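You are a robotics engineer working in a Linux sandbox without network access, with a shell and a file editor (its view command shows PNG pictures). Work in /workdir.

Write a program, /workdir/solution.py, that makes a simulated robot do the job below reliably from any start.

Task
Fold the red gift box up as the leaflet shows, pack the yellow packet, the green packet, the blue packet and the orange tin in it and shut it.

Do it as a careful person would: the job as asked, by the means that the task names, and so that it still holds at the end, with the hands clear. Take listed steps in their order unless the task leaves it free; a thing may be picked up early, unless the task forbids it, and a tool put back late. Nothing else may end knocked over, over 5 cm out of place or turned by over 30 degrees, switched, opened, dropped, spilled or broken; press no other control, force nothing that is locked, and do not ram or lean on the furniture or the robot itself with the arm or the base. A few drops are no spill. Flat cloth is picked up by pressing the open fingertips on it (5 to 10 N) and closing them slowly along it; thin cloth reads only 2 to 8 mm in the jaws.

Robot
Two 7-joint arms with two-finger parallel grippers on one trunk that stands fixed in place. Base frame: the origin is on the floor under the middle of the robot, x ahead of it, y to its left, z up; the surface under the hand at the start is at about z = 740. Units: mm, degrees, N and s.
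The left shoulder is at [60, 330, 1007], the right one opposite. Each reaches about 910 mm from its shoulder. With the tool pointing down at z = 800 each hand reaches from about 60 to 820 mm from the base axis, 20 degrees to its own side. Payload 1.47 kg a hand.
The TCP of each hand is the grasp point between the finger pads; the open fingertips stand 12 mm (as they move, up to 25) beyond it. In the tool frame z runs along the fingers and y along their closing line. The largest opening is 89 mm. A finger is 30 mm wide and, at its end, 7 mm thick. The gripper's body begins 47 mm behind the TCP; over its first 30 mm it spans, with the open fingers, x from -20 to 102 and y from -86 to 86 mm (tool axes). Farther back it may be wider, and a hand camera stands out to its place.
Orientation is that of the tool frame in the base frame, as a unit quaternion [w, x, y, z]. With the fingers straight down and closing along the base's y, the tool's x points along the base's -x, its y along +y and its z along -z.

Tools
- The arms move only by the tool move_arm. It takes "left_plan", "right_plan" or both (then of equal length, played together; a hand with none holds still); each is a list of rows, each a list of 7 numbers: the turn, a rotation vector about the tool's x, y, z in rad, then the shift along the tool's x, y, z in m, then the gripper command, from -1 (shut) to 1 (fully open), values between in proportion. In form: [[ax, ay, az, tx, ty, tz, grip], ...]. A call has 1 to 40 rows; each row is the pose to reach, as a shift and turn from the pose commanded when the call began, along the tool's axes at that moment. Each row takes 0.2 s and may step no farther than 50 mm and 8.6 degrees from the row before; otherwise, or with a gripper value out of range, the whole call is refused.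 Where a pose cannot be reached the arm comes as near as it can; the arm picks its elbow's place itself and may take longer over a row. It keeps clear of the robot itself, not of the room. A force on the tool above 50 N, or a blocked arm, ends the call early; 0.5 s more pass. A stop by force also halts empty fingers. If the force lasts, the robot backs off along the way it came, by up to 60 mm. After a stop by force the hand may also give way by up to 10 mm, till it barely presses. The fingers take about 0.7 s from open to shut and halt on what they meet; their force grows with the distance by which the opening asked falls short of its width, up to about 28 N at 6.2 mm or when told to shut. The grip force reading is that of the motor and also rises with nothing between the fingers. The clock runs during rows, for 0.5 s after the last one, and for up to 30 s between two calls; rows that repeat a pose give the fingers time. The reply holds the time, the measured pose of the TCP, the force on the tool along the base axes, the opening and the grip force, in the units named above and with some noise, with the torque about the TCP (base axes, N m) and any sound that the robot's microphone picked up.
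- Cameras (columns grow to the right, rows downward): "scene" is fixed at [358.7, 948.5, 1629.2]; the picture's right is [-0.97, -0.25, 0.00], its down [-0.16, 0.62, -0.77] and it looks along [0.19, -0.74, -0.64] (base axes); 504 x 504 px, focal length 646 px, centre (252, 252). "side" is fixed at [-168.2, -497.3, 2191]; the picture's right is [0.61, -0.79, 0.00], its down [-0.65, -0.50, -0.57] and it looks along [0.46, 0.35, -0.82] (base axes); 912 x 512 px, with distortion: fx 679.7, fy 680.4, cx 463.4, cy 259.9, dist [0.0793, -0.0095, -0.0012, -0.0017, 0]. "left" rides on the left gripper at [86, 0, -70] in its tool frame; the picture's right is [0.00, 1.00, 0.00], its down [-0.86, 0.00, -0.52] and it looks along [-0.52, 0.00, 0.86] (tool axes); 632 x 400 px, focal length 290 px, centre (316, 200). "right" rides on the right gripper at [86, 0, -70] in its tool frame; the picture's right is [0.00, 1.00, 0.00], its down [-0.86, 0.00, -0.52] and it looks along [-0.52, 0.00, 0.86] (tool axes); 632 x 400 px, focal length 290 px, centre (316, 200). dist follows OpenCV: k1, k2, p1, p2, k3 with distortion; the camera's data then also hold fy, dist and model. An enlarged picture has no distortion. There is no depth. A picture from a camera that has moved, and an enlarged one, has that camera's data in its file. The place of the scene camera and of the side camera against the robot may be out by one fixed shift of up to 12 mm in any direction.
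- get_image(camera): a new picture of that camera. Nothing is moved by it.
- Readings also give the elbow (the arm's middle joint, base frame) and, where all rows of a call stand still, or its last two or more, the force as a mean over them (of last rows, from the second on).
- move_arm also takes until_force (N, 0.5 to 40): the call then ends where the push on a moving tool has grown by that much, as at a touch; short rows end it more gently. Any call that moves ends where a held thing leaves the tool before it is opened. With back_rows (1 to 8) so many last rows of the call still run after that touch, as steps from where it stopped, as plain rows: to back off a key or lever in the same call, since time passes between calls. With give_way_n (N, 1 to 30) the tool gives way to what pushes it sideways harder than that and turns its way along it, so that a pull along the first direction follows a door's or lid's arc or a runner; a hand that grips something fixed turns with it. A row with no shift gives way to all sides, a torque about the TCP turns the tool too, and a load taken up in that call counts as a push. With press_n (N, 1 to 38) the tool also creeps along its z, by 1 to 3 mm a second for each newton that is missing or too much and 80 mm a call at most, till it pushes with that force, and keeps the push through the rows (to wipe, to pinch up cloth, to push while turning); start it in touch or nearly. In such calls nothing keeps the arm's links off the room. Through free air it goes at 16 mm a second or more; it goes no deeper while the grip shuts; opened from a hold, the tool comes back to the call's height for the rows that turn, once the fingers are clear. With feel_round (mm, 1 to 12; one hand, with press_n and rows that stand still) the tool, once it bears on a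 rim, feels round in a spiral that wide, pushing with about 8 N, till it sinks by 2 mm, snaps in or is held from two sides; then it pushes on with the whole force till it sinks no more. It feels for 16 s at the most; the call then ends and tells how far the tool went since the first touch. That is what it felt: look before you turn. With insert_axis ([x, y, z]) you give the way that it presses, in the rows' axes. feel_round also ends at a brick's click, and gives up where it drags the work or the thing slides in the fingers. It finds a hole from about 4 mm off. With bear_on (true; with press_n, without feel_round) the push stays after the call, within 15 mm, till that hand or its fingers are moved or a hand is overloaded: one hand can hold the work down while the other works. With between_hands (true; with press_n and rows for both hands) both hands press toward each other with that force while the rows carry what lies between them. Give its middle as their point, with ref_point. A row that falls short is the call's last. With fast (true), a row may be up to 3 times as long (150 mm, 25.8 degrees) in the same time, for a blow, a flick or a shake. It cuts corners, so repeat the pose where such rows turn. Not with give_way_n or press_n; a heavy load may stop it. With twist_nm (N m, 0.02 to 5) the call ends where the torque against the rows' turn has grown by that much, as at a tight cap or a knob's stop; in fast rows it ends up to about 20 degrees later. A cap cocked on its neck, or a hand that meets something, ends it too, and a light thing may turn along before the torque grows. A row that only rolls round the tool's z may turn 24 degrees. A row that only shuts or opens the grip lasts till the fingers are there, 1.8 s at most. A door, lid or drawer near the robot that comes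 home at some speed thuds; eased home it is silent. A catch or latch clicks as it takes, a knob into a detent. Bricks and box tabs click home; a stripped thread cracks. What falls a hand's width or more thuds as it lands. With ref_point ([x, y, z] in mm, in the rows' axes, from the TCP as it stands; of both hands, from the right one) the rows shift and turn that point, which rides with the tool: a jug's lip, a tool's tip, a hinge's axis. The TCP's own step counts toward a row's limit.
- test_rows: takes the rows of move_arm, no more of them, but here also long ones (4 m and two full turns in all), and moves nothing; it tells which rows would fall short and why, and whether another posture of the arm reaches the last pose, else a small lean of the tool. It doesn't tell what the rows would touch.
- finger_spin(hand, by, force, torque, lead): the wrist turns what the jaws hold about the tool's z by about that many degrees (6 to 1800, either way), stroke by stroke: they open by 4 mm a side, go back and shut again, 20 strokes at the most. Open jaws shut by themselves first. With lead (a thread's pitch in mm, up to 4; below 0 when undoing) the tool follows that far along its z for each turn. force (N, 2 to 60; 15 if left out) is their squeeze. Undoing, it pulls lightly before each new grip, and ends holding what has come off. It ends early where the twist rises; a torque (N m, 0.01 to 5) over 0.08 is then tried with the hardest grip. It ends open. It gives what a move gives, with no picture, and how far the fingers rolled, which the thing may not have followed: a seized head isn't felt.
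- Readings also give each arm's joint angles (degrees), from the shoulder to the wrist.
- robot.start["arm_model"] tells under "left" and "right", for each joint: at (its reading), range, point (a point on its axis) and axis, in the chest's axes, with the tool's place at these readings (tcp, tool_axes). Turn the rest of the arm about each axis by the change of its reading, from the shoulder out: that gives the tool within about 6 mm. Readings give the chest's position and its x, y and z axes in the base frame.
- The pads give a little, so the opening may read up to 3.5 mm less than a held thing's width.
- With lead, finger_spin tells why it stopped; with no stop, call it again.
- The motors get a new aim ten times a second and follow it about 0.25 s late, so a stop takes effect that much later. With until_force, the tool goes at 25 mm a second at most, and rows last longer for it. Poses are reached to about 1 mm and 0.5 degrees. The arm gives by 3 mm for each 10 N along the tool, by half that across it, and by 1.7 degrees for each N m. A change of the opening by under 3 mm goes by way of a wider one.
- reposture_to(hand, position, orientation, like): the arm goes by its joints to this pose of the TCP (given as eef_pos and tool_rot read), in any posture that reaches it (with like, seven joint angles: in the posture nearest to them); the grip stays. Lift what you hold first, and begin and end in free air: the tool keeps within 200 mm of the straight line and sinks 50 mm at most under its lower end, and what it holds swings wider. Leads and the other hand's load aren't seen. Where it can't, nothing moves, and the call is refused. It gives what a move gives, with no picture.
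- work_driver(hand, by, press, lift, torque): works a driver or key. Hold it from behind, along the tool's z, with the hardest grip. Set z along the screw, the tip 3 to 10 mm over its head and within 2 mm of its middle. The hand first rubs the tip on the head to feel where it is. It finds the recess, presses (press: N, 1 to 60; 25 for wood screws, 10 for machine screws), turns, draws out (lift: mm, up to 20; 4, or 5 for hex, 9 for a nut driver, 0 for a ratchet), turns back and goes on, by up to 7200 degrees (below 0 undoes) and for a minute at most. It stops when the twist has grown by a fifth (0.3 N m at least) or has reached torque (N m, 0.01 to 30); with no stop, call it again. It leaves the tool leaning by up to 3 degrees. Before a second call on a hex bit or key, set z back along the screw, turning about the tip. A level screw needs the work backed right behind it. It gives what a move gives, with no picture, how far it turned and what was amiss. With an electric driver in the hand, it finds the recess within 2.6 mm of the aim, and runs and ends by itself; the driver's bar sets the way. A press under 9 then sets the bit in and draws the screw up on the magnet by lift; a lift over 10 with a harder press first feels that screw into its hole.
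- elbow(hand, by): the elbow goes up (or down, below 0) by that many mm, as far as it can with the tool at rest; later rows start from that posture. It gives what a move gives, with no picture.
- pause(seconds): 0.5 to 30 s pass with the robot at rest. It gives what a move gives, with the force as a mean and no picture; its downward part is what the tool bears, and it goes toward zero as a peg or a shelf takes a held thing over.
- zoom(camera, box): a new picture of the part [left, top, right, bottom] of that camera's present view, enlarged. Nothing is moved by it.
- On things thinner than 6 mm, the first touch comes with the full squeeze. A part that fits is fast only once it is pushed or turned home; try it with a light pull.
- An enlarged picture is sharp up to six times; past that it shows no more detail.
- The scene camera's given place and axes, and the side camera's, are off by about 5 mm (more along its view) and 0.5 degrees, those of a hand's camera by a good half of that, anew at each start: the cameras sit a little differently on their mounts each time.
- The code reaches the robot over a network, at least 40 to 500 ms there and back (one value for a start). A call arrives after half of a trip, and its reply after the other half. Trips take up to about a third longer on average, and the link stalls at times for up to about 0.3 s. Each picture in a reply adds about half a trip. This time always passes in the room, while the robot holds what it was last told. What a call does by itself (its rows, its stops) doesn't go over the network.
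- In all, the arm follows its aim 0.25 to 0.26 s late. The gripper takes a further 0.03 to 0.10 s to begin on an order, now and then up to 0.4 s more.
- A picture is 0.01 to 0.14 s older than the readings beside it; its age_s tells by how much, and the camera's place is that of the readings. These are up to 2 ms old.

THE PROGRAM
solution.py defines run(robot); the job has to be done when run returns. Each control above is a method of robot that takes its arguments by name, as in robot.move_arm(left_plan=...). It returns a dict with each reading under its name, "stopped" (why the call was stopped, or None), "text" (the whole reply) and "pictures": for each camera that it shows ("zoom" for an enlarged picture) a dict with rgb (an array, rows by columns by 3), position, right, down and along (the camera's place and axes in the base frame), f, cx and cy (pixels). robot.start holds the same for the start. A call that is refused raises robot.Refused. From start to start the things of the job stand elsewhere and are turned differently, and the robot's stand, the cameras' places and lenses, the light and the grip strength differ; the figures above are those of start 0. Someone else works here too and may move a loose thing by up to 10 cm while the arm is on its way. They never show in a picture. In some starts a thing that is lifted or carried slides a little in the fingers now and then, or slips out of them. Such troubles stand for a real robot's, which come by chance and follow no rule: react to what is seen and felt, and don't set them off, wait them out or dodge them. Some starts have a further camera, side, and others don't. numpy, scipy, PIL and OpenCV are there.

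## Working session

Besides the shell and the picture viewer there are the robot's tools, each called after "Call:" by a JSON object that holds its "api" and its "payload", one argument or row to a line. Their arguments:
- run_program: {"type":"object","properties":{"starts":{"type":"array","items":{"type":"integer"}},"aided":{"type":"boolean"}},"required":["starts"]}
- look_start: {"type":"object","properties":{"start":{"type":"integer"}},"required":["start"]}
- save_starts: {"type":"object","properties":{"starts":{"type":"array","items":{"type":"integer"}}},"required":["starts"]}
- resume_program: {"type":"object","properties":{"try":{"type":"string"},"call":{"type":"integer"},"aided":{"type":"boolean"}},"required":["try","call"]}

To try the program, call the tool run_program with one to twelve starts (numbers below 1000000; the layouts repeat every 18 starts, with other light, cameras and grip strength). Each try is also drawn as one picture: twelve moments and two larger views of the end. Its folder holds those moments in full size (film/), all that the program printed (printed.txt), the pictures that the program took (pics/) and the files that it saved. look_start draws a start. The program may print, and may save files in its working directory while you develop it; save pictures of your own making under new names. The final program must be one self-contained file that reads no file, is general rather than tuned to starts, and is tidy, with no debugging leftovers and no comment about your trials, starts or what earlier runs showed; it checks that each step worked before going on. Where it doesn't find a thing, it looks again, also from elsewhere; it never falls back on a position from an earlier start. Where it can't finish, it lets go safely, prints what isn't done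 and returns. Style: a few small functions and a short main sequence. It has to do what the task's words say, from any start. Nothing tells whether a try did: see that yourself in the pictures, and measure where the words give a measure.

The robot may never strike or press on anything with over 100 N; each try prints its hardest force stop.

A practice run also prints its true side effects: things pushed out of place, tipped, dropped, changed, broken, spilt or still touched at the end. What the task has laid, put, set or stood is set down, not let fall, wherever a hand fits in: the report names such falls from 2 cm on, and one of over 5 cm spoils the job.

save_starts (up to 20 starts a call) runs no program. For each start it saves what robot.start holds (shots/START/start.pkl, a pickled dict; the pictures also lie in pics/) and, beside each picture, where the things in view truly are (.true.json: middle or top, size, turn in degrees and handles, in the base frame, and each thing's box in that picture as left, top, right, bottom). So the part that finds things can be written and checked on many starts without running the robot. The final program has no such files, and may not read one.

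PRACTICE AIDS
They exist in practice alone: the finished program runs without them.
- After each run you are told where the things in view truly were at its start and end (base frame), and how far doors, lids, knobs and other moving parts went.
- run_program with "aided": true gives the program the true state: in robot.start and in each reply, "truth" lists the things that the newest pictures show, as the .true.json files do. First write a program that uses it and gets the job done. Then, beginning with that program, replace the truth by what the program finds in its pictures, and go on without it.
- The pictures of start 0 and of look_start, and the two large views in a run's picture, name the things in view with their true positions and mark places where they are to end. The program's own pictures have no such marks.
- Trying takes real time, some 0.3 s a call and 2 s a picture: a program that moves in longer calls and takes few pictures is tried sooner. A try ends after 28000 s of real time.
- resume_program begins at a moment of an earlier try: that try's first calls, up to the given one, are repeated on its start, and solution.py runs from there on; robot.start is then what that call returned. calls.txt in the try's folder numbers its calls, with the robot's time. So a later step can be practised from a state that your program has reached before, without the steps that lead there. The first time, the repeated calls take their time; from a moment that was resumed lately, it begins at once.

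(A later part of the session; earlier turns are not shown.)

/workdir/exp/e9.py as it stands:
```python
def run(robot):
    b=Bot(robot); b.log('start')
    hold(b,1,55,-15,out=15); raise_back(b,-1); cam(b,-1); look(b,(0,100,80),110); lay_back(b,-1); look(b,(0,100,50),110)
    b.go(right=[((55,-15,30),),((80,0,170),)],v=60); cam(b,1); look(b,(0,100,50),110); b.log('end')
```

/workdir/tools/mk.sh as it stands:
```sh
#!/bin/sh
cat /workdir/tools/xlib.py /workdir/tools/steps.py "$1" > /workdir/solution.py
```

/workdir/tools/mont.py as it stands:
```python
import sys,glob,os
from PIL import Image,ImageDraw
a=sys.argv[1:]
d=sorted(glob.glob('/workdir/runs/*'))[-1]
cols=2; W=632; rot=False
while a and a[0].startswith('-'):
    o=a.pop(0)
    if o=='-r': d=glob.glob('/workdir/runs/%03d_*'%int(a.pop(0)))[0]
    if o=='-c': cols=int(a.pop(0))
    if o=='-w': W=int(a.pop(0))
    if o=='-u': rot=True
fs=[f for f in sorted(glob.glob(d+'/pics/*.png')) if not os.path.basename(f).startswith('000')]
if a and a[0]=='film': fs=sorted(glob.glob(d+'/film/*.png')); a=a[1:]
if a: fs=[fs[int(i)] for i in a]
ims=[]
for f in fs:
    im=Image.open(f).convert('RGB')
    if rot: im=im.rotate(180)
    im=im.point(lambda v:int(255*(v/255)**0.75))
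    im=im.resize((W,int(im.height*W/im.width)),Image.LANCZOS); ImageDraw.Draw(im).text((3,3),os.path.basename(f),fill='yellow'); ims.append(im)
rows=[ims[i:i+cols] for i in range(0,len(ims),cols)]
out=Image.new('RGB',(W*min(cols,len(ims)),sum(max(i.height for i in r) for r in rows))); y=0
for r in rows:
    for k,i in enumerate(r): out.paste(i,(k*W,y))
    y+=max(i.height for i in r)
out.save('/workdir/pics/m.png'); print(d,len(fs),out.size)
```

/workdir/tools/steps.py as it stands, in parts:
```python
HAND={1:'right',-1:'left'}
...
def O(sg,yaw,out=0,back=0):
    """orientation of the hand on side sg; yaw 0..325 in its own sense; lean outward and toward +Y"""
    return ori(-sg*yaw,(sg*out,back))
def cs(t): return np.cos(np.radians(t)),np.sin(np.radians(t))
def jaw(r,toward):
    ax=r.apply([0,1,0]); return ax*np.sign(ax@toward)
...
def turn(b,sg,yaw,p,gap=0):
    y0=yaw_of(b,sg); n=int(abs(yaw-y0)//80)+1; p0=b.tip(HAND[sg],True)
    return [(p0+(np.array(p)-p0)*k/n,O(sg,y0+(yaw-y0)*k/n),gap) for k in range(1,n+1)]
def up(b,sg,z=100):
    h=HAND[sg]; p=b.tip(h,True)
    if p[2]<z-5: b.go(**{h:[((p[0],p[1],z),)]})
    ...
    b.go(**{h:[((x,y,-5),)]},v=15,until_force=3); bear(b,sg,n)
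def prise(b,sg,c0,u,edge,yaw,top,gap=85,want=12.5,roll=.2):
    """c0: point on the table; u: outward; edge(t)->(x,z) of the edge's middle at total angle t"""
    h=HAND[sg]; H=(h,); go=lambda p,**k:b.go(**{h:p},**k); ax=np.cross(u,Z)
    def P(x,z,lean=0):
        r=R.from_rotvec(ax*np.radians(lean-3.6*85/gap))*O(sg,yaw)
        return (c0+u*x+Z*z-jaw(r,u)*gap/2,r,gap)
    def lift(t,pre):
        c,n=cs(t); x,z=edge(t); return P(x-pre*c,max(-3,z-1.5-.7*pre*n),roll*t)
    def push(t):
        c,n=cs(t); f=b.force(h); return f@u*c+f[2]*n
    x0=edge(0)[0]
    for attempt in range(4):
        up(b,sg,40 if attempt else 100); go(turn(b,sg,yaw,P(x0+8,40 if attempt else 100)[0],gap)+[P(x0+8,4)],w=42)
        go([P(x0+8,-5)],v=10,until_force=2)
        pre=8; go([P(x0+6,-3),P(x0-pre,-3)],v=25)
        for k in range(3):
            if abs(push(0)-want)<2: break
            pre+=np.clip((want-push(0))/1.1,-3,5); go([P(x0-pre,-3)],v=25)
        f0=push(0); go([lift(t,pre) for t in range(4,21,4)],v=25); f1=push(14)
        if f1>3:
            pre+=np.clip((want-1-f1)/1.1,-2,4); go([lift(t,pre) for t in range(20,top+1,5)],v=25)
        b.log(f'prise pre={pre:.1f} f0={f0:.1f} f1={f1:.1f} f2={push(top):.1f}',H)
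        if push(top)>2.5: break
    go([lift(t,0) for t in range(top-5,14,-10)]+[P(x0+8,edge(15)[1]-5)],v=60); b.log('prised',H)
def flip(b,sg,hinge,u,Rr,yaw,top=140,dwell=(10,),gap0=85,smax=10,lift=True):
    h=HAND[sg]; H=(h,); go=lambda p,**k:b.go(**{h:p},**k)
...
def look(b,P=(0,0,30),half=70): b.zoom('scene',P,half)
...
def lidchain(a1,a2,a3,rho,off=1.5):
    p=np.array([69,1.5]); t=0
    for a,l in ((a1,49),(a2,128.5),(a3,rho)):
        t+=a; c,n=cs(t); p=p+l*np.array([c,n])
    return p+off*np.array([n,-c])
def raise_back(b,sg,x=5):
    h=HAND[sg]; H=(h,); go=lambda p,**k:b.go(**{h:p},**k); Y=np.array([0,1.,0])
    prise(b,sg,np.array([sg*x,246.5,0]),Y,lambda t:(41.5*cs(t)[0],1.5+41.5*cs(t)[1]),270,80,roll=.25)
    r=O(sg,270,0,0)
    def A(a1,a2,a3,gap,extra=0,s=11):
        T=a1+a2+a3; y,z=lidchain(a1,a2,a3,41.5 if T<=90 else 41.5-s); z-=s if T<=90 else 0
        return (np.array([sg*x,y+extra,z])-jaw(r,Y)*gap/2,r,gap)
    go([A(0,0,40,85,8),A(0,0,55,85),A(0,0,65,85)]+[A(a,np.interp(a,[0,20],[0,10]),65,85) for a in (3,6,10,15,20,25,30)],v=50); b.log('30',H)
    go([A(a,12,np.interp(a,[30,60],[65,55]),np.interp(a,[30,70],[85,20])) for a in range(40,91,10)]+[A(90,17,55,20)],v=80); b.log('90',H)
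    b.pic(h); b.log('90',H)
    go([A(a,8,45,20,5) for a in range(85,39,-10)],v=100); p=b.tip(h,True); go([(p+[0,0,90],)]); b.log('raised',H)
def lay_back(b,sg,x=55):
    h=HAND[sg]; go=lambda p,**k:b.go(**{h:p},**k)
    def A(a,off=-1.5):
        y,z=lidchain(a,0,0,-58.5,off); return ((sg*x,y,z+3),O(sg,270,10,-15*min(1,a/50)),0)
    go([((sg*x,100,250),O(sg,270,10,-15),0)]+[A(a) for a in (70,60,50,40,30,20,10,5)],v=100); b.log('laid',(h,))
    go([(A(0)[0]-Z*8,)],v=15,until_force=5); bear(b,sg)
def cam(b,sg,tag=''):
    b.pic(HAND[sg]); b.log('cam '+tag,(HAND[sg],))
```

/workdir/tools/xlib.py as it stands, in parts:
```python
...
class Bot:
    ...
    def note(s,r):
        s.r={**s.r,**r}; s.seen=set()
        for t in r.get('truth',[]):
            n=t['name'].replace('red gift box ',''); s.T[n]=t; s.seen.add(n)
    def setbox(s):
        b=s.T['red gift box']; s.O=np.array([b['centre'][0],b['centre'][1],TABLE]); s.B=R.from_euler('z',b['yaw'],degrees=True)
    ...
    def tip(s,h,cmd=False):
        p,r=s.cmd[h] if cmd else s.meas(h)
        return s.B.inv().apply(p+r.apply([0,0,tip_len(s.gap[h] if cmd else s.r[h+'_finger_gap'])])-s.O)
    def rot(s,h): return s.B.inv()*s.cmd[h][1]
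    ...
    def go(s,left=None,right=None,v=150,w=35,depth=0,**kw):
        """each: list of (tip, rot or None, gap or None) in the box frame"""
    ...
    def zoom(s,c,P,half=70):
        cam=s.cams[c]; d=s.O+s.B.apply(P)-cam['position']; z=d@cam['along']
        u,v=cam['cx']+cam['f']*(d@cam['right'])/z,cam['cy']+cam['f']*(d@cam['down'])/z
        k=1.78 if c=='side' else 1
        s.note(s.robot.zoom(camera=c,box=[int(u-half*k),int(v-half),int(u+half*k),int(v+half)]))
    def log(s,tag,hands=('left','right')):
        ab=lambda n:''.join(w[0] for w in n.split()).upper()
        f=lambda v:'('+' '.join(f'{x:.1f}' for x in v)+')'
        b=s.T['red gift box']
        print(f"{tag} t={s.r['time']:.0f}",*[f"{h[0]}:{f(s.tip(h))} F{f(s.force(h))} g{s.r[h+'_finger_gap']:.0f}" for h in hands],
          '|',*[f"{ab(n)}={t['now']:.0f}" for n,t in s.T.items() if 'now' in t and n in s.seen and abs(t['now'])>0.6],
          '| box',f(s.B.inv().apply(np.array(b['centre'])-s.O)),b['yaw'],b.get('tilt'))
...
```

```bash
cd /workdir; tools/lg; python tools/mont.py -c 3 -w 500
```

```text
/workdir/runs/030_start0
start t=334 l:(-168.7 -20.4 148.6) F(-0.3 -0.1 -0.3) g85 r:(76.5 103.4 102.4) F(-0.2 0.1 -0.3) g0 | RBE=88 RS=89 LS=89 LFE=90 LBE=86 WT=77 IW=102 | -90.0 0
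hold t=342 r:(51.3 -13.6 6.3) F(1.4 0.7 27.7) g0 | RBE=88 RS=89 LS=89 LFE=90 LBE=86 WT=77 IW=102 FW=90 | box (-3.0 3.0 1.0) -91.0 0
prise pre=8.5 f0=12.8 f1=13.7 f2=0.2 t=355 l:(-3.7 209.4 23.6) F(-0.0 0.7 0.1) g86 | RBE=88 RS=89 WT=77 IW=102 FW=90 LF=17 | box (0.1 -5.0 1.0) -89.0 0
prise pre=22.5 f0=11.6 f1=9.2 f2=2.3 t=367 l:(-5.9 211.4 17.5) F(-0.5 3.8 1.7) g87 | RBE=88 RS=89 WT=77 IW=102 FW=90 LF=79 | box (-0.9 -6.0 1.0) -89.0 0
prise pre=23.0 f0=4.1 f1=2.7 f2=1.4 t=376 l:(-4.6 221.1 7.6) F(-0.2 2.5 1.0) g86 | RBE=88 RS=89 L=2 WT=77 IW=102 FW=90 LF=56 | box (-0.9 -6.0 1.0) -89.0 0
prise pre=23.0 f0=3.5 f1=2.3 f2=1.2 t=386 l:(-5.1 222.7 9.5) F(0.4 2.2 0.8) g86 | RBE=88 BW=1 RS=89 L=2 WT=77 IW=102 FW=90 LF=53 | box (-0.9 -6.0 1.0) -89.0 0
prised t=388 l:(-5.9 252.9 9.6) F(-0.4 -0.5 0.0) g86 | RBE=88 RS=89 WT=77 IW=102 FW=90 LF=38 | box (-0.9 -5.0 1.0) -89.0 0
30 t=393 l:(-3.8 161.1 139.3) F(0.6 -0.8 0.2) g85 | RBE=88 RS=89 LS=89 LFE=90 LBE=86 WT=77 IW=102 FW=90 | box (-0.9 -5.0 1.0) -89.0 0
90 t=396 l:(-5.7 -4.4 184.5) F(0.6 0.0 0.1) g20 | RBE=88 RS=89 LS=89 LFE=90 LBE=86 WT=77 IW=102 FW=90 | box (-0.9 -5.0 1.0) -89.0 0
90 t=396 l:(-5.7 -4.4 184.5) F(0.6 0.0 0.1) g20 | RBE=88 RS=89 LS=89 LFE=90 LBE=86 WT=77 IW=102 FW=90 | box (-0.9 -5.0 1.0) -89.0 0
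raised t=401 l:(-7.5 174.4 258.4) F(-0.1 0.5 0.3) g20 | RBE=88 RS=89 LS=89 LFE=90 LBE=86 WT=77 IW=102 FW=90 | box (-0.9 -5.0 1.0) -89.0 0
cam  t=401 l:(-7.5 174.4 258.4) F(-0.1 0.5 0.3) g20 | RBE=88 RS=89 LS=89 LFE=90 LBE=86 WT=77 IW=102 FW=90 | box (-0.9 -5.0 1.0) -89.0 0
laid t=407 l:(-55.0 189.3 17.5) F(-0.0 0.5 -0.7) g0 | RBE=88 RS=89 LBE=86 WT=77 IW=102 FW=90 LF=38 | box (-0.9 -5.0 1.0) -89.0 0
hold t=413 l:(-54.6 190.2 4.7) F(-2.0 0.6 26.4) g0 | RBE=88 RS=89 LBE=86 WT=77 IW=102 FW=90 LF=38 | box (-0.9 -5.0 1.0) -89.0 0
   resync right [ 2.6 -4.8 -0.3]
cam  t=417 r:(82.9 -5.3 169.6) F(-0.3 -0.3 -0.7) g0 | RBE=88 RS=89 LBE=86 WT=77 LF=38 | box (0.0 0.0 2.0) -89.0 0
end t=417 l:(-46.8 197.0 4.6) F(-2.6 -0.4 27.3) g0 r:(82.9 -5.3 169.6) F(-0.3 -0.3 -0.7) g0 | RBE=88 RS=89 LBE=86 WT=77 LF=38 | box (0.0 0.0 2.0) -89.0 0
187 416.9 s zoom
18:28:58
/workdir/runs/030_start0 8 (1500, 1500)
```

View /workdir/pics/m.png

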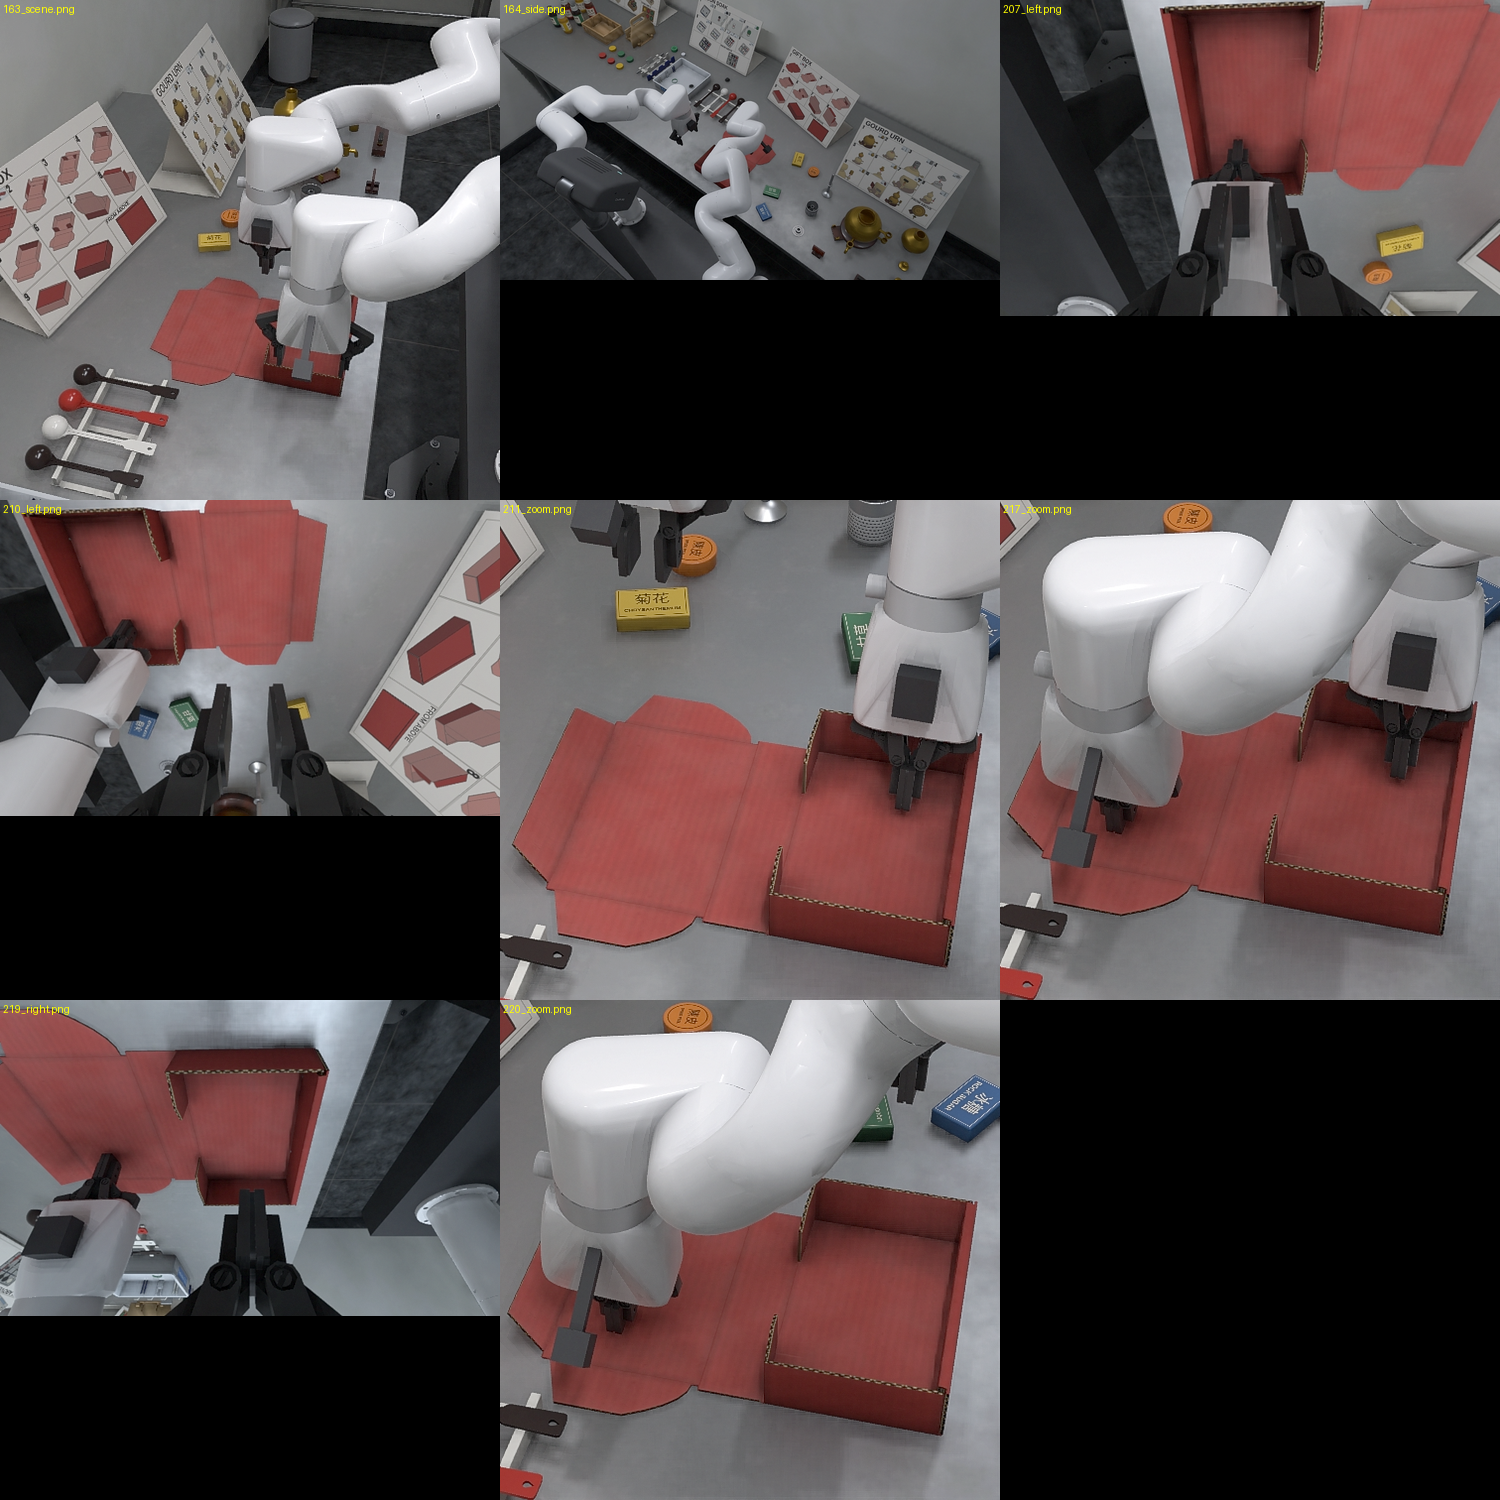

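```bash
cd /workdir; python - <<'E'
s=open('/workdir/tools/steps.py').read()
a=s.index('def raise_back('); b=s.index('def lay_back(')
s=s[:a]+'''def raise_back(b,sg,x=5):
    h=HAND[sg]; H=(h,); go=lambda p,**k:b.go(**{h:p},**k); Y=np.array([0,1.,0])
    def edge(t):
        k=min(1,t/15); y,z=lidchain(t-6*k,8*k,2*k,41.5,0); return y,z
    pre=prise(b,sg,np.array([sg*x,0,0]),Y,edge,270,30,want=9,roll=.12,back=False,step=2); r=O(sg,270)
    def A(t):
        y,z=edge(t); g=np.interp(t,[30,70],[85,24])
        return (np.array([sg*x,y-np.interp(t,[30,50],[pre*.8,-1]),z-np.interp(t,[30,50],[4,18])])-jaw(r,Y)*g/2,r,g)
    go([A(t) for t in range(35,61,5)],v=100); b.log('60',H)
    go([A(t) for t in range(65,101,5)],v=120); cam(b,sg,'90')
    go([A(t) for t in range(90,39,-10)],v=150); p=b.tip(h,True); go([(p+[0,15,110],)]); b.log('raised',H)
'''+s[b:]
s=s.replace("gap=85,want=12.5,roll=.2):","gap=85,want=12.5,roll=.2,back=True,step=4):")
s=s.replace("range(4,21,4)],v=25)","range(step,21,step)],v=25 if back else 50)").replace("range(20,top+1,5)],v=25)","range(20,top+1,5)],v=25 if back else 50)")
s=s.replace("        if push(top)>2.5: break\n","        if push(top)>2.5: break\n    if not back: return pre\n")
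open('/workdir/tools/steps.py','w').write(s)
E
tools/mk.sh exp/e9.py
```

```text
(no output)
```

Call:
{"api": "resume_program", "payload": {
  "try": "029_start0",
  "call": 132,
  "aided": true
}}

```text
start 0: the program ran to its end; ended at 379 s after 28 calls; force stops 0; side effects: gift lid is still touched; picture: runs/031_start0/film.png
truly, at the start (base frame, mm): red gift box middle [554.0, 146.0, 741.0], turned -91.0 degrees; yellow packet middle [700.0, -90.0, 749.0], turned -161.0 degrees; red gift box inside top [556.0, 146.0, 743.0], turned -91.0 degrees; green packet middle [490.0, -92.0, 749.0], turned -72.0 degrees; blue packet middle [393.0, -120.0, 749.0], turned 62.0 degrees; orange tin middle [686.0, -182.0, 749.0], turned 95.0 degrees; herb basket middle [519.0, -275.0, 767.0], turned 90.0 degrees; spreader disc middle [414.0, -280.0, 748.0], turned 90.0 degrees; red gift box right front ear middle [457.0, 21.0, 741.0], turned to -0.0 degrees (shut 90.0, open 0.0); riser stem middle [634.0, -285.0, 822.0], turned 90.0 degrees; red gift box right side middle [552.0, 20.0, 741.0], turned to 0.0 degrees (shut 90.0, open 0.0); red gift box left front ear middle [461.0, 273.0, 741.0], turned to -0.0 degrees (shut 90.0, open 0.0); red gift box wall top middle [433.0, 148.0, 741.0], turned to -0.0 degrees (shut 90.0, open 0.0); red gift box front wall middle [460.0, 147.0, 741.0], turned to -0.0 degrees (shut 90.0, open 0.0); red gift box inner wall middle [405.0, 148.0, 741.0], turned to -0.0 degrees (shut 90.0, open 0.0); red tea plaque middle [384.0, -390.0, 766.0], turned -90.0 degrees
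truly, at the end (base frame, mm): red gift box middle [444.0, 154.0, 742.0], turned -90.0 degrees; yellow packet middle [700.0, -90.0, 749.0], turned -161.0 degrees; red gift box inside top [445.0, 153.0, 743.0], turned -90.0 degrees; green packet middle [490.0, -92.0, 749.0], turned -72.0 degrees; blue packet middle [393.0, -120.0, 749.0], turned 62.0 degrees; orange tin middle [686.0, -182.0, 749.0], turned 95.0 degrees; red gift box lid middle [626.0, 153.0, 741.0], turned to 0.5 degrees (shut 90.0, open 0.0); red gift box left lid wing middle [629.0, 268.0, 741.0], turned to 0.3 degrees (shut 90.0, open 0.0); red gift box lid flap middle [710.0, 153.0, 742.0], turned to 0.8 degrees (shut 90.0, open 0.0); red gift box back wall middle [537.0, 153.0, 742.0], turned to -0.7 degrees (shut 90.0, open 0.0); red gift box left back ear middle [511.0, 228.0, 767.0], turned to 86.4 degrees (shut 90.0, open 0.0); red gift box right side middle [443.0, 51.0, 766.0], turned to 88.7 degrees (shut 90.0, open 0.0); red gift box right lid wing middle [629.0, 38.0, 742.0], turned to 0.1 degrees (shut 90.0, open 0.0); brown dosing spoon middle [734.0, 333.0, 774.0], turned 0.0 degrees; red gift box wall top middle [378.0, 154.0, 791.0], turned to 76.9 degrees (shut 90.0, open 0.0); red gift box right back ear middle [510.0, 79.0, 767.0], turned to 87.7 degrees (shut 90.0, open 0.0)
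truly, parts that move: red gift box right front ear turns from 90 (shut) to 0 (open) degrees: -0 at the start, -0 to 89.6 on the way, 89.6 at the end; red gift box right side turns from 90 (shut) to 0 (open) degrees: 0 at the start, 0 to 88.8 on the way, 88.7 at the end; red gift box left front ear turns from 90 (shut) to 0 (open) degrees: -0 at the start, -0 to 89.6 on the way, 89.6 at the end; red gift box wall top turns from 90 (shut) to 0 (open) degrees: -0 at the start, -0 to 77 on the way, 76.9 at the end; red gift box front wall turns from 90 (shut) to 0 (open) degrees: -0 at the start, -0 to 89.6 on the way, 89.6 at the end; red gift box inner wall turns from 90 (shut) to 0 (open) degrees: -0 at the start, -0 to 102 on the way, 102 at the end; red gift box right back ear turns from 90 (shut) to 0 (open) degrees: 87.7 at the start, 87.7 to 87.7 on the way, 87.7 at the end; red gift box back wall turns from 90 (shut) to 0 (open) degrees: 0 at the start, -0.7 to 10.4 on the way, -0.7 at the end
```

```bash
cd /workdir; tools/lg; python tools/mont.py -c 3 -w 400 2 3 4 5 6 7
```

```text
/workdir/runs/031_start0
start t=334 l:(-168.7 -20.4 148.6) F(-0.3 -0.1 -0.3) g85 r:(76.5 103.4 102.4) F(-0.2 0.1 -0.3) g0 | RBE=88 RS=89 LS=89 LFE=90 LBE=86 RFE=90 WT=77 | -90.0 0
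hold t=342 r:(51.3 -13.5 6.2) F(2.0 0.1 27.6) g0 | RBE=88 RS=89 LS=89 LFE=90 LBE=86 RFE=90 WT=77 IW=102 FW=90 | box (-2.0 2.0 1.0) -90.0 0
prise pre=11.5 f0=7.8 f1=4.1 f2=5.4 t=353 l:(-5.9 207.1 109.4) F(-1.0 5.2 1.7) g86 | RBE=88 BW=10 RS=89 L=26 RFE=90 WT=77 IW=102 FW=90 LF=5 | box (-0.0 -1.0 1.0) -90.0 0
60 t=355 l:(-4.8 158.5 171.9) F(0.1 -0.2 -0.7) g40 | RBE=88 RS=89 LS=89 LFE=90 LBE=86 RFE=90 WT=77 IW=102 FW=90 | box (-0.0 -1.0 1.0) -90.0 0
cam 90 t=357 l:(-2.0 18.4 198.3) F(0.5 -0.4 0.3) g24 | RBE=88 RS=89 LS=89 LFE=90 LBE=86 RFE=90 WT=77 IW=102 FW=90 | box (-0.0 -1.0 1.0) -90.0 0
raised t=363 l:(-1.5 211.9 241.9) F(0.7 0.6 -1.1) g70 | RBE=88 RS=89 LS=89 LFE=90 LBE=86 RFE=90 WT=77 IW=102 FW=90 | box (-0.0 -1.0 1.0) -90.0 0
cam  t=363 l:(-1.5 211.9 241.9) F(0.7 0.6 -1.1) g70 | RBE=88 RS=89 LS=89 LFE=90 LBE=86 RFE=90 WT=77 IW=102 FW=90 | box (-0.0 -1.0 1.0) -90.0 0
laid t=369 l:(-53.6 188.2 13.7) F(0.5 0.6 -0.4) g0 | RBE=88 RS=89 L=6 RFE=90 WT=77 IW=102 FW=90 LF=1 | box (-0.0 -1.0 1.0) -90.0 0
hold t=375 l:(-53.0 189.3 4.8) F(-0.9 -0.7 26.6) g0 | RBE=88 RS=89 RFE=90 WT=77 IW=102 FW=90 LF=1 | box (-1.0 -1.0 1.0) -90.0 0
   resync right [ 2.8 -5.1 -0.7]
cam  t=379 r:(83.0 -5.4 169.3) F(-0.7 0.0 1.0) g0 | RBE=88 BW=-1 RS=89 LBE=86 WT=77 LF=1 | box (0.0 0.0 2.0) -90.0 0
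end t=379 l:(-52.0 190.4 4.8) F(-1.1 -1.0 26.6) g0 r:(83.0 -5.4 169.3) F(-0.7 0.0 1.0) g0 | RBE=88 BW=-1 RS=89 LBE=86 WT=77 LF=1 | box (0.0 0.0 2.0) -90.0 0
160 379.2 s zoom
18:32:32
/workdir/runs/031_start0 6 (1200, 800)
```

View /workdir/pics/m.png

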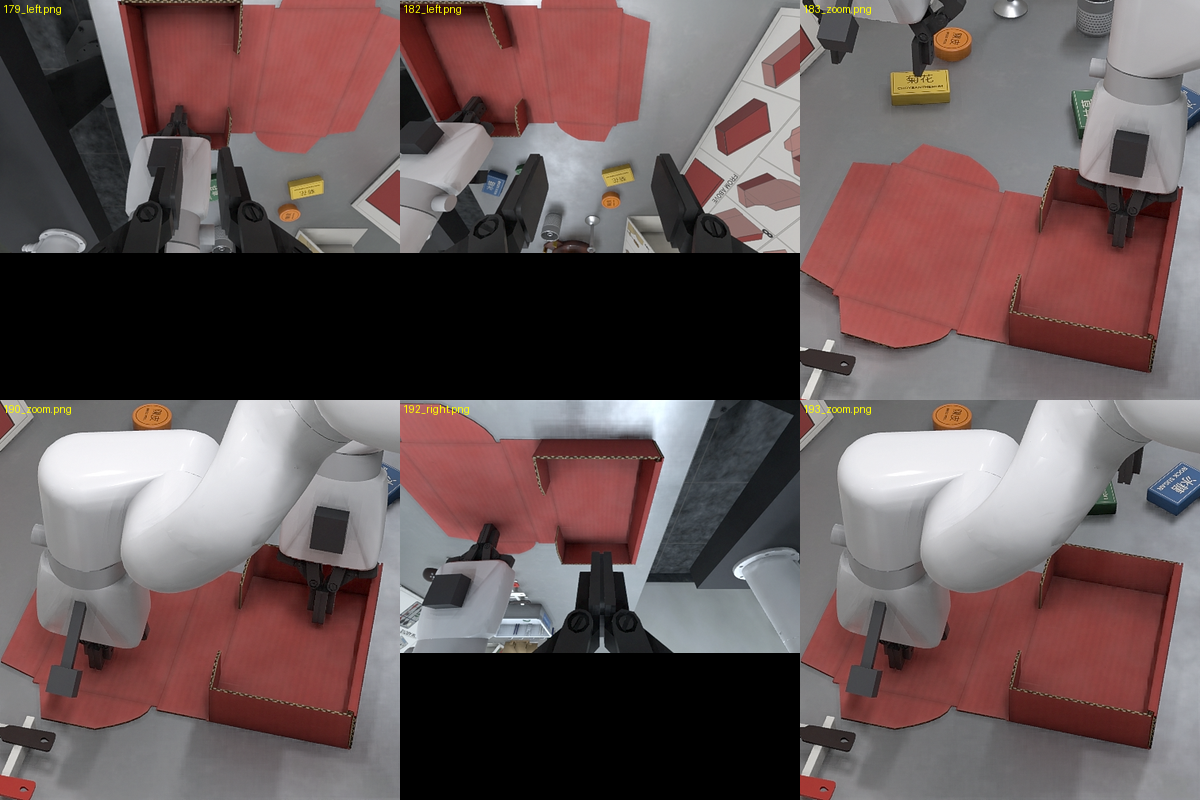

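```bash
cd /workdir
python - <<'E'
s=open('/workdir/tools/steps.py').read()
a=s.index('def raise_back('); b=s.index('def cam(')
s=s[:a]+'''Yv=np.array([0,1.,0])
def grab_wall(b,sg,x=25,out=35):
    h=HAND[sg]; up(b,sg); r=O(sg,270,out); p=np.array([sg*x,-65.5,24]); d=r.apply([0,0,-1])
    b.go(**{h:turn(b,sg,270,p+d*90,40)+[(p+d*60,r),(p,r)]},w=42); b.go(**{h:[(None,None,0),(None,),(None,)]}); b.log('grabbed',(h,)); b.setbox()
def back_out(b,sg,gap=36,dist=70):
    h=HAND[sg]; b.go(**{h:[(None,None,gap),(None,)]}); b.go(**{h:[(b.tip(h,True)+b.rot(h).apply([0,0,-dist]),)]})
def raise_back(b,sg,x=10):
    h=HAND[sg]; H=(h,); go=lambda p,**k:b.go(**{h:p},**k)
    prise(b,sg,np.array([sg*x,246.5,0]),Yv,lambda t:(41.5*cs(t)[0],1.5+41.5*cs(t)[1]),270,45)
    def A(t):
        r=O(sg,270,0,3); y,z=lidchain(0,0,t,41.5); g=np.interp(t,[40,80],[85,40])
        return (np.array([sg*x,y-np.interp(t,[10,15,50],[-8,4,1]),max(1,z-np.interp(t,[15,45,80],[8,12,25]))])-jaw(r,Yv)*g/2,r,g)
    def G(a1,a2,a3,gap=0,rho=14):
        y,z=lidchain(a1,a2,a3,rho,0); return ((sg*x,y,z),O(sg,270,0,90-a1-a2-a3),gap)
    go([A(t) for t in range(10,81,5)],v=50); b.log('80',H)
    go([G(0,0,82),(None,),(None,)],v=50); b.log('pinched',H)
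    go([G(*a) for a in ((2,5,76),(5,10,70),(15,15,58),(30,18,48),(50,18,38),(70,18,30),(90,15,25))],v=100); b.zoom('side',(0,80,100),70); b.log('up')
    b.note(b.robot.pause(seconds=6))
    go([G(*a) for a in ((75,15,45),(60,14,68),(45,12,92),(35,10,110))],v=100); b.zoom('side',(0,80,100),70); b.log('twisted')
    b.note(b.robot.pause(seconds=5))
    go([G(*a) for a in ((42,11,85),(48,12,62))],v=100); b.log('rest'); back_out(b,sg,30,60); b.log('released')
'''+s[b:]
open('/workdir/tools/steps.py','w').write(s)
E
cat > exp/e9.py <<'E'
def run(robot):
    b=Bot(robot); b.log('start')
    grab_wall(b,1); raise_back(b,-1); b.go(left=[((-60,130,260),O(-1,270))]); cam(b,-1); look(b,(0,100,80),110); b.log('end')
E
tools/mk.sh exp/e9.py
```

```text
(no output)
```

Call:
{"api": "resume_program", "payload": {
  "try": "029_start0",
  "call": 132,
  "aided": true
}}

```text
start 0: the program ran to its end; ended at 387 s after 27 calls; force stops 0; side effects: gift front is still touched; gift inner is still touched; picture: runs/032_start0/film.png
truly, at the start (base frame, mm): red gift box middle [554.0, 146.0, 741.0], turned -91.0 degrees; yellow packet middle [700.0, -90.0, 749.0], turned -161.0 degrees; red gift box inside top [556.0, 146.0, 743.0], turned -91.0 degrees; green packet middle [490.0, -92.0, 749.0], turned -72.0 degrees; blue packet middle [393.0, -120.0, 749.0], turned 62.0 degrees; orange tin middle [686.0, -182.0, 749.0], turned 95.0 degrees; herb basket middle [519.0, -275.0, 767.0], turned 90.0 degrees; spreader disc middle [414.0, -280.0, 748.0], turned 90.0 degrees; red gift box right front ear middle [457.0, 21.0, 741.0], turned to -0.0 degrees (shut 90.0, open 0.0); riser stem middle [634.0, -285.0, 822.0], turned 90.0 degrees; red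 gift box right side middle [552.0, 20.0, 741.0], turned to 0.0 degrees (shut 90.0, open 0.0); red gift box left front ear middle [461.0, 273.0, 741.0], turned to -0.0 degrees (shut 90.0, open 0.0); red gift box wall top middle [433.0, 148.0, 741.0], turned to -0.0 degrees (shut 90.0, open 0.0); red gift box front wall middle [460.0, 147.0, 741.0], turned to -0.0 degrees (shut 90.0, open 0.0); red gift box inner wall middle [405.0, 148.0, 741.0], turned to -0.0 degrees (shut 90.0, open 0.0); red tea plaque middle [384.0, -390.0, 766.0], turned -90.0 degrees
truly, at the end (base frame, mm): red gift box middle [445.0, 150.0, 742.0], turned -90.0 degrees; yellow packet middle [700.0, -90.0, 749.0], turned -161.0 degrees; red gift box inside top [446.0, 150.0, 743.0], turned -90.0 degrees; green packet middle [490.0, -92.0, 749.0], turned -72.0 degrees; blue packet middle [393.0, -120.0, 749.0], turned 62.0 degrees; orange tin middle [686.0, -182.0, 749.0], turned 95.0 degrees; red gift box right front ear middle [379.0, 77.0, 767.0], turned to 89.6 degrees (shut 90.0, open 0.0); red gift box wall top middle [379.0, 150.0, 792.0], turned to 76.3 degrees (shut 90.0, open 0.0); red gift box inner wall middle [382.0, 150.0, 768.0], turned to 104.0 degrees (shut 90.0, open 0.0); red gift box front wall middle [376.0, 150.0, 767.0], turned to 89.7 degrees (shut 90.0, open 0.0); red gift box right side middle [445.0, 48.0, 767.0], turned to 88.7 degrees (shut 90.0, open 0.0); red gift box left front ear middle [379.0, 223.0, 767.0], turned to 89.6 degrees (shut 90.0, open 0.0); red gift box right back ear middle [512.0, 75.0, 767.0], turned to 87.5 degrees (shut 90.0, open 0.0); red gift box left side middle [445.0, 252.0, 766.0], turned to 88.7 degrees (shut 90.0, open 0.0);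 red gift box back wall middle [538.0, 149.0, 742.0], turned to 0.0 degrees (shut 90.0, open 0.0); red gift box left back ear middle [512.0, 224.0, 767.0], turned to 86.2 degrees (shut 90.0, open 0.0)
truly, parts that move: red gift box right front ear turns from 90 (shut) to 0 (open) degrees: -0 at the start, -0 to 90 on the way, 89.6 at the end; red gift box right side turns from 90 (shut) to 0 (open) degrees: 0 at the start, 0 to 88.8 on the way, 88.7 at the end; red gift box left front ear turns from 90 (shut) to 0 (open) degrees: -0 at the start, -0 to 90 on the way, 89.6 at the end; red gift box wall top turns from 90 (shut) to 0 (open) degrees: -0 at the start, -0 to 77 on the way, 76.3 at the end; red gift box front wall turns from 90 (shut) to 0 (open) degrees: -0 at the start, -0 to 90.5 on the way, 89.7 at the end; red gift box inner wall turns from 90 (shut) to 0 (open) degrees: -0 at the start, -0 to 104 on the way, 104 at the end; red gift box right back ear turns from 90 (shut) to 0 (open) degrees: 87.7 at the start, 87.5 to 87.7 on the way, 87.5 at the end; red gift box back wall turns from 90 (shut) to 0 (open) degrees: 0 at the start, 0 to 0 on the way, 0 at the end
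```

```bash
cd /workdir; tools/lg; python tools/mont.py -c 2 -w 500 2 3 4 5
```

```text
/workdir/runs/032_start0
start t=334 l:(-168.7 -20.4 148.6) F(-0.3 -0.1 -0.3) g85 r:(76.5 103.4 102.4) F(-0.2 0.1 -0.3) g0 | RBE=88 RS=89 LS=89 LFE=90 LBE=86 RFE=90 WT=77 | -90.0 0
grabbed t=339 r:(23.9 -66.0 21.9) F(-0.5 -0.5 0.4) g10 | RBE=88 RS=89 LS=89 LFE=90 LBE=86 RFE=90 WT=77 IW=103 FW=90 | box (0.0 0.0 2.0) -90.0 0
prise pre=17.0 f0=10.8 f1=10.8 f2=12.7 t=351 l:(-14.5 229.4 25.0) F(-2.6 15.9 2.1) g88 | RBE=88 RS=89 L=7 LFE=90 RFE=90 WT=77 IW=104 FW=90 LF=8 | box (-2.0 -10.0 1.0) -90.0 0
prised t=353 l:(-8.9 251.5 10.3) F(0.4 0.7 0.8) g85 | RBE=88 RS=89 LFE=90 RFE=90 WT=77 IW=104 FW=90 LF=1 | box (0.0 0.0 2.0) -90.0 0
80 t=358 l:(-15.8 243.0 27.6) F(-2.2 12.9 5.6) g42 | RBE=88 RS=89 LFE=90 RFE=90 WT=76 IW=104 FW=90 LF=40 | box (-3.0 -12.0 1.0) -90.0 0
pinched t=359 l:(-15.8 259.5 32.1) F(-4.3 14.9 11.8) g0 | RBE=88 RS=89 LFE=90 RFE=90 WT=76 IW=104 FW=90 LF=49 | box (-3.0 -12.0 1.0) -90.0 0
   ! stopped in row 4 (left hand): the held thing left the tool; the commanded pose is now the measured one
   resync left [ 0.9 -2.7 -3.7]
up t=364 l:(-9.1 24.0 181.5) F(0.1 -0.4 -1.1) g0 r:(25.2 -64.4 22.1) F(-0.3 -0.7 0.4) g10 | RBE=88 RS=89 LS=89 LFE=90 LBE=86 RFE=90 WT=76 IW=104 FW=90 | box (1.0 2.0 2.0) -90.0 0
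twisted t=374 l:(-10.8 190.4 127.4) F(-0.9 -0.1 0.2) g0 r:(25.1 -64.5 22.2) F(-1.0 -0.7 0.1) g10 | RBE=88 RS=89 LS=89 LFE=90 RFE=90 WT=76 IW=104 FW=90 | box (1.0 2.0 2.0) -90.0 0
rest t=382 l:(-9.1 160.5 161.0) F(-0.8 0.2 -0.1) g0 r:(25.0 -64.5 22.1) F(-0.2 0.3 -0.8) g10 | RBE=88 RS=89 LS=89 LFE=90 LBE=86 RFE=90 WT=76 IW=104 FW=90 | box (1.0 2.0 2.0) -90.0 0
released t=385 l:(-10.1 127.6 214.5) F(-0.2 -0.1 0.3) g30 r:(25.1 -64.4 22.1) F(-0.1 -0.4 -0.2) g10 | RBE=88 RS=89 LS=89 LFE=90 LBE=86 RFE=90 WT=76 IW=104 FW=90 | box (1.0 2.0 2.0) -90.0 0
cam  t=386 l:(-60.9 131.5 259.8) F(-0.3 0.0 0.5) g30 | RBE=88 RS=89 LS=89 LBE=86 RFE=90 WT=76 IW=104 FW=90 | box (1.0 2.0 2.0) -90.0 0
end t=386 l:(-60.9 131.5 259.8) F(-0.3 0.0 0.5) g30 r:(25.2 -64.5 22.1) F(0.6 0.1 0.2) g10 | RBE=88 RS=89 LS=89 LFE=90 LBE=86 RFE=90 WT=76 IW=104 FW=90 | box (1.0 2.0 2.0) -90.0 0
159 386.6 s zoom
18:41:47
/workdir/runs/032_start0 4 (1000, 781)
```

View /workdir/pics/m.png

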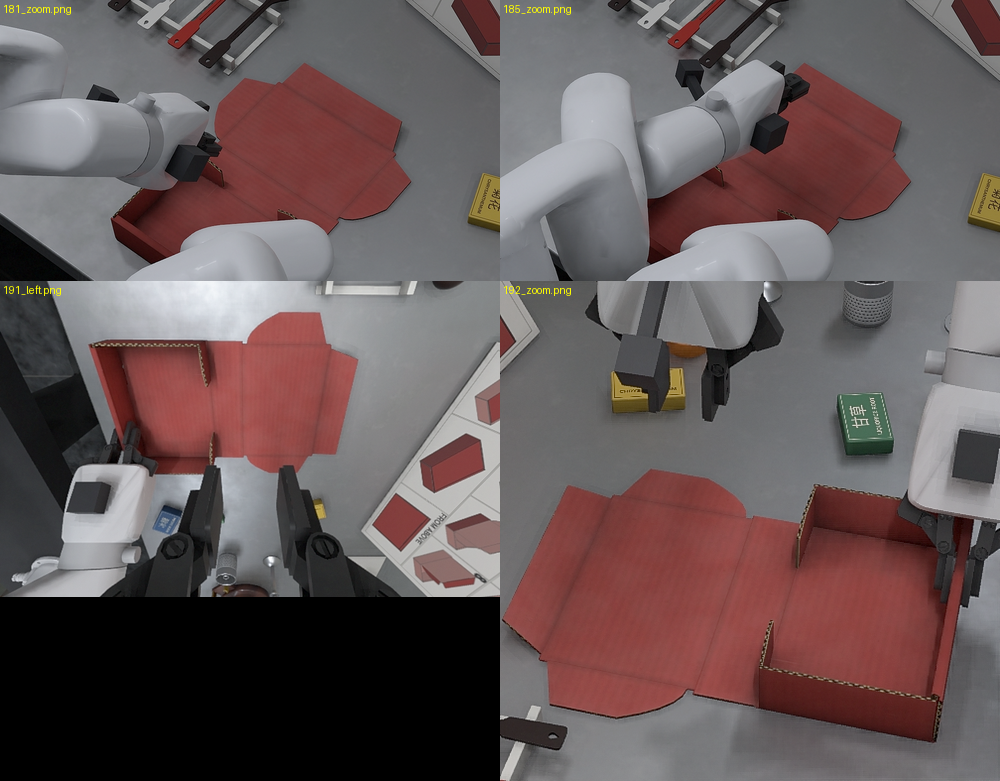

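```bash
cd /workdir; python - <<'E'
s=open('/workdir/tools/steps.py').read()
a=s.index("    prise(b,sg,np.array([sg*x,246.5,0]),Yv"); b=s.index('    def G(a1')
s=s[:a]+"    pivot(b,sg,np.array([sg*x,246.5,0]),Yv,41.5,270)\n"+s[b:]
s=s.replace("    go([A(t) for t in range(10,81,5)],v=50); b.log('80',H)\n","")
s=s.replace("def raise_back(",'''def pivot(b,sg,c0,u,Rr,yaw,D=14,dl=8):
    h=HAND[sg]; H=(h,); go=lambda p,**k:b.go(**{h:p},**k); ax=np.cross(u,Z); a=85-6-Rr
    def P(g,lam,depth,xi=-a):
        c,n=cs(lam); return (c0+u*(xi+g/2*c)+Z*(3+7*max(n,0)+g/2*n-depth),R.from_rotvec(ax*np.radians(lam))*O(sg,yaw),g)
    def E(th,pre,depth,lam=None):
        c,n=cs(th); dx,dz=Rr*c+a,Rr*n-3
        if lam is None:
            lam=np.degrees(np.arctan2(dz,dx)); lam=np.degrees(np.arctan2(dz-7*max(0,cs(lam)[1]),dx))
        c,n=cs(lam); return P(dx*c+(dz-7*max(n,0))*n-pre,lam,depth)
    up(b,sg); go(turn(b,sg,yaw,P(85,-2,-100)[0],85)+[P(85,-2,-5)],w=42)
    go([P(85,-2,8)],v=10,until_force=2); b.log('touch',H)
    go([P(85,-2,D)],v=30); b.log('pressed',H)
    go([E(0,dl,D),(None,)],v=10); b.log('closed',H)
    for ths in ((4,8,12,16,20),(25,30,35,40),(45,50,55,60)):
        go([E(t,dl,D) for t in ths],v=30); b.log(f'th{ths[-1]}',H)
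    go([E(68,4,D*.7,22),E(75,1,D*.4,12),E(80,0,0,3)],v=40); b.log('80',H)
def raise_back(''')
open('/workdir/tools/steps.py','w').write(s)
E
tools/mk.sh exp/e9.py
```

```text
(no output)
```

Call:
{"api": "resume_program", "payload": {
  "try": "029_start0",
  "call": 132,
  "aided": true
}}

```text
start 0: the program ran to its end; ended at 385 s after 26 calls; force stops 0; side effects: gift front is still touched; gift inner is still touched; picture: runs/033_start0/film.png
truly, at the start (base frame, mm): red gift box middle [554.0, 146.0, 741.0], turned -91.0 degrees; yellow packet middle [700.0, -90.0, 749.0], turned -161.0 degrees; red gift box inside top [556.0, 146.0, 743.0], turned -91.0 degrees; green packet middle [490.0, -92.0, 749.0], turned -72.0 degrees; blue packet middle [393.0, -120.0, 749.0], turned 62.0 degrees; orange tin middle [686.0, -182.0, 749.0], turned 95.0 degrees; herb basket middle [519.0, -275.0, 767.0], turned 90.0 degrees; spreader disc middle [414.0, -280.0, 748.0], turned 90.0 degrees; red gift box right front ear middle [457.0, 21.0, 741.0], turned to -0.0 degrees (shut 90.0, open 0.0); riser stem middle [634.0, -285.0, 822.0], turned 90.0 degrees; red gift box right side middle [552.0, 20.0, 741.0], turned to 0.0 degrees (shut 90.0, open 0.0); red gift box left front ear middle [461.0, 273.0, 741.0], turned to -0.0 degrees (shut 90.0, open 0.0); red gift box wall top middle [433.0, 148.0, 741.0], turned to -0.0 degrees (shut 90.0, open 0.0); red gift box front wall middle [460.0, 147.0, 741.0], turned to -0.0 degrees (shut 90.0, open 0.0); red gift box inner wall middle [405.0, 148.0, 741.0], turned to -0.0 degrees (shut 90.0, open 0.0); red tea plaque middle [384.0, -390.0, 766.0], turned -90.0 degrees
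truly, at the end (base frame, mm): red gift box middle [439.0, 152.0, 742.0], turned -90.0 degrees; yellow packet middle [700.0, -90.0, 749.0], turned -161.0 degrees; red gift box inside top [441.0, 152.0, 743.0], turned -90.0 degrees; green packet middle [490.0, -92.0, 749.0], turned -72.0 degrees; blue packet middle [393.0, -120.0, 749.0], turned 62.0 degrees; orange tin middle [686.0, -182.0, 749.0], turned 95.0 degrees; red gift box right front ear middle [373.0, 79.0, 767.0], turned to 89.6 degrees (shut 90.0, open 0.0); red gift box wall top middle [373.0, 152.0, 791.0], turned to 76.3 degrees (shut 90.0, open 0.0); red gift box inner wall middle [376.0, 152.0, 768.0], turned to 104.0 degrees (shut 90.0, open 0.0); red gift box front wall middle [370.0, 152.0, 766.0], turned to 90.0 degrees (shut 90.0, open 0.0); red gift box right side middle [439.0, 50.0, 766.0], turned to 88.7 degrees (shut 90.0, open 0.0); red gift box left front ear middle [373.0, 225.0, 767.0], turned to 89.6 degrees (shut 90.0, open 0.0); red gift box right back ear middle [506.0, 78.0, 767.0], turned to 87.6 degrees (shut 90.0, open 0.0); red gift box left side middle [439.0, 254.0, 766.0], turned to 88.7 degrees (shut 90.0, open 0.0); red gift box back wall middle [533.0, 152.0, 741.0], turned to 0.1 degrees (shut 90.0, open 0.0); red gift box left back ear middle [506.0, 227.0, 767.0], turned to 86.3 degrees (shut 90.0, open 0.0)
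truly, parts that move: red gift box right front ear turns from 90 (shut) to 0 (open) degrees: -0 at the start, -0 to 89.6 on the way, 89.6 at the end; red gift box right side turns from 90 (shut) to 0 (open) degrees: 0 at the start, 0 to 88.8 on the way, 88.7 at the end; red gift box left front ear turns from 90 (shut) to 0 (open) degrees: -0 at the start, -0 to 89.6 on the way, 89.6 at the end; red gift box wall top turns from 90 (shut) to 0 (open) degrees: -0 at the start, -0 to 77 on the way, 76.3 at the end; red gift box front wall turns from 90 (shut) to 0 (open) degrees: -0 at the start, -0 to 90 on the way, 90 at the end; red gift box inner wall turns from 90 (shut) to 0 (open) degrees: -0 at the start, -0 to 104 on the way, 104 at the end; red gift box right back ear turns from 90 (shut) to 0 (open) degrees: 87.7 at the start, 87.6 to 87.7 on the way, 87.6 at the end; red gift box back wall turns from 90 (shut) to 0 (open) degrees: 0 at the start, 0 to 0.1 on the way, 0.1 at the end
```

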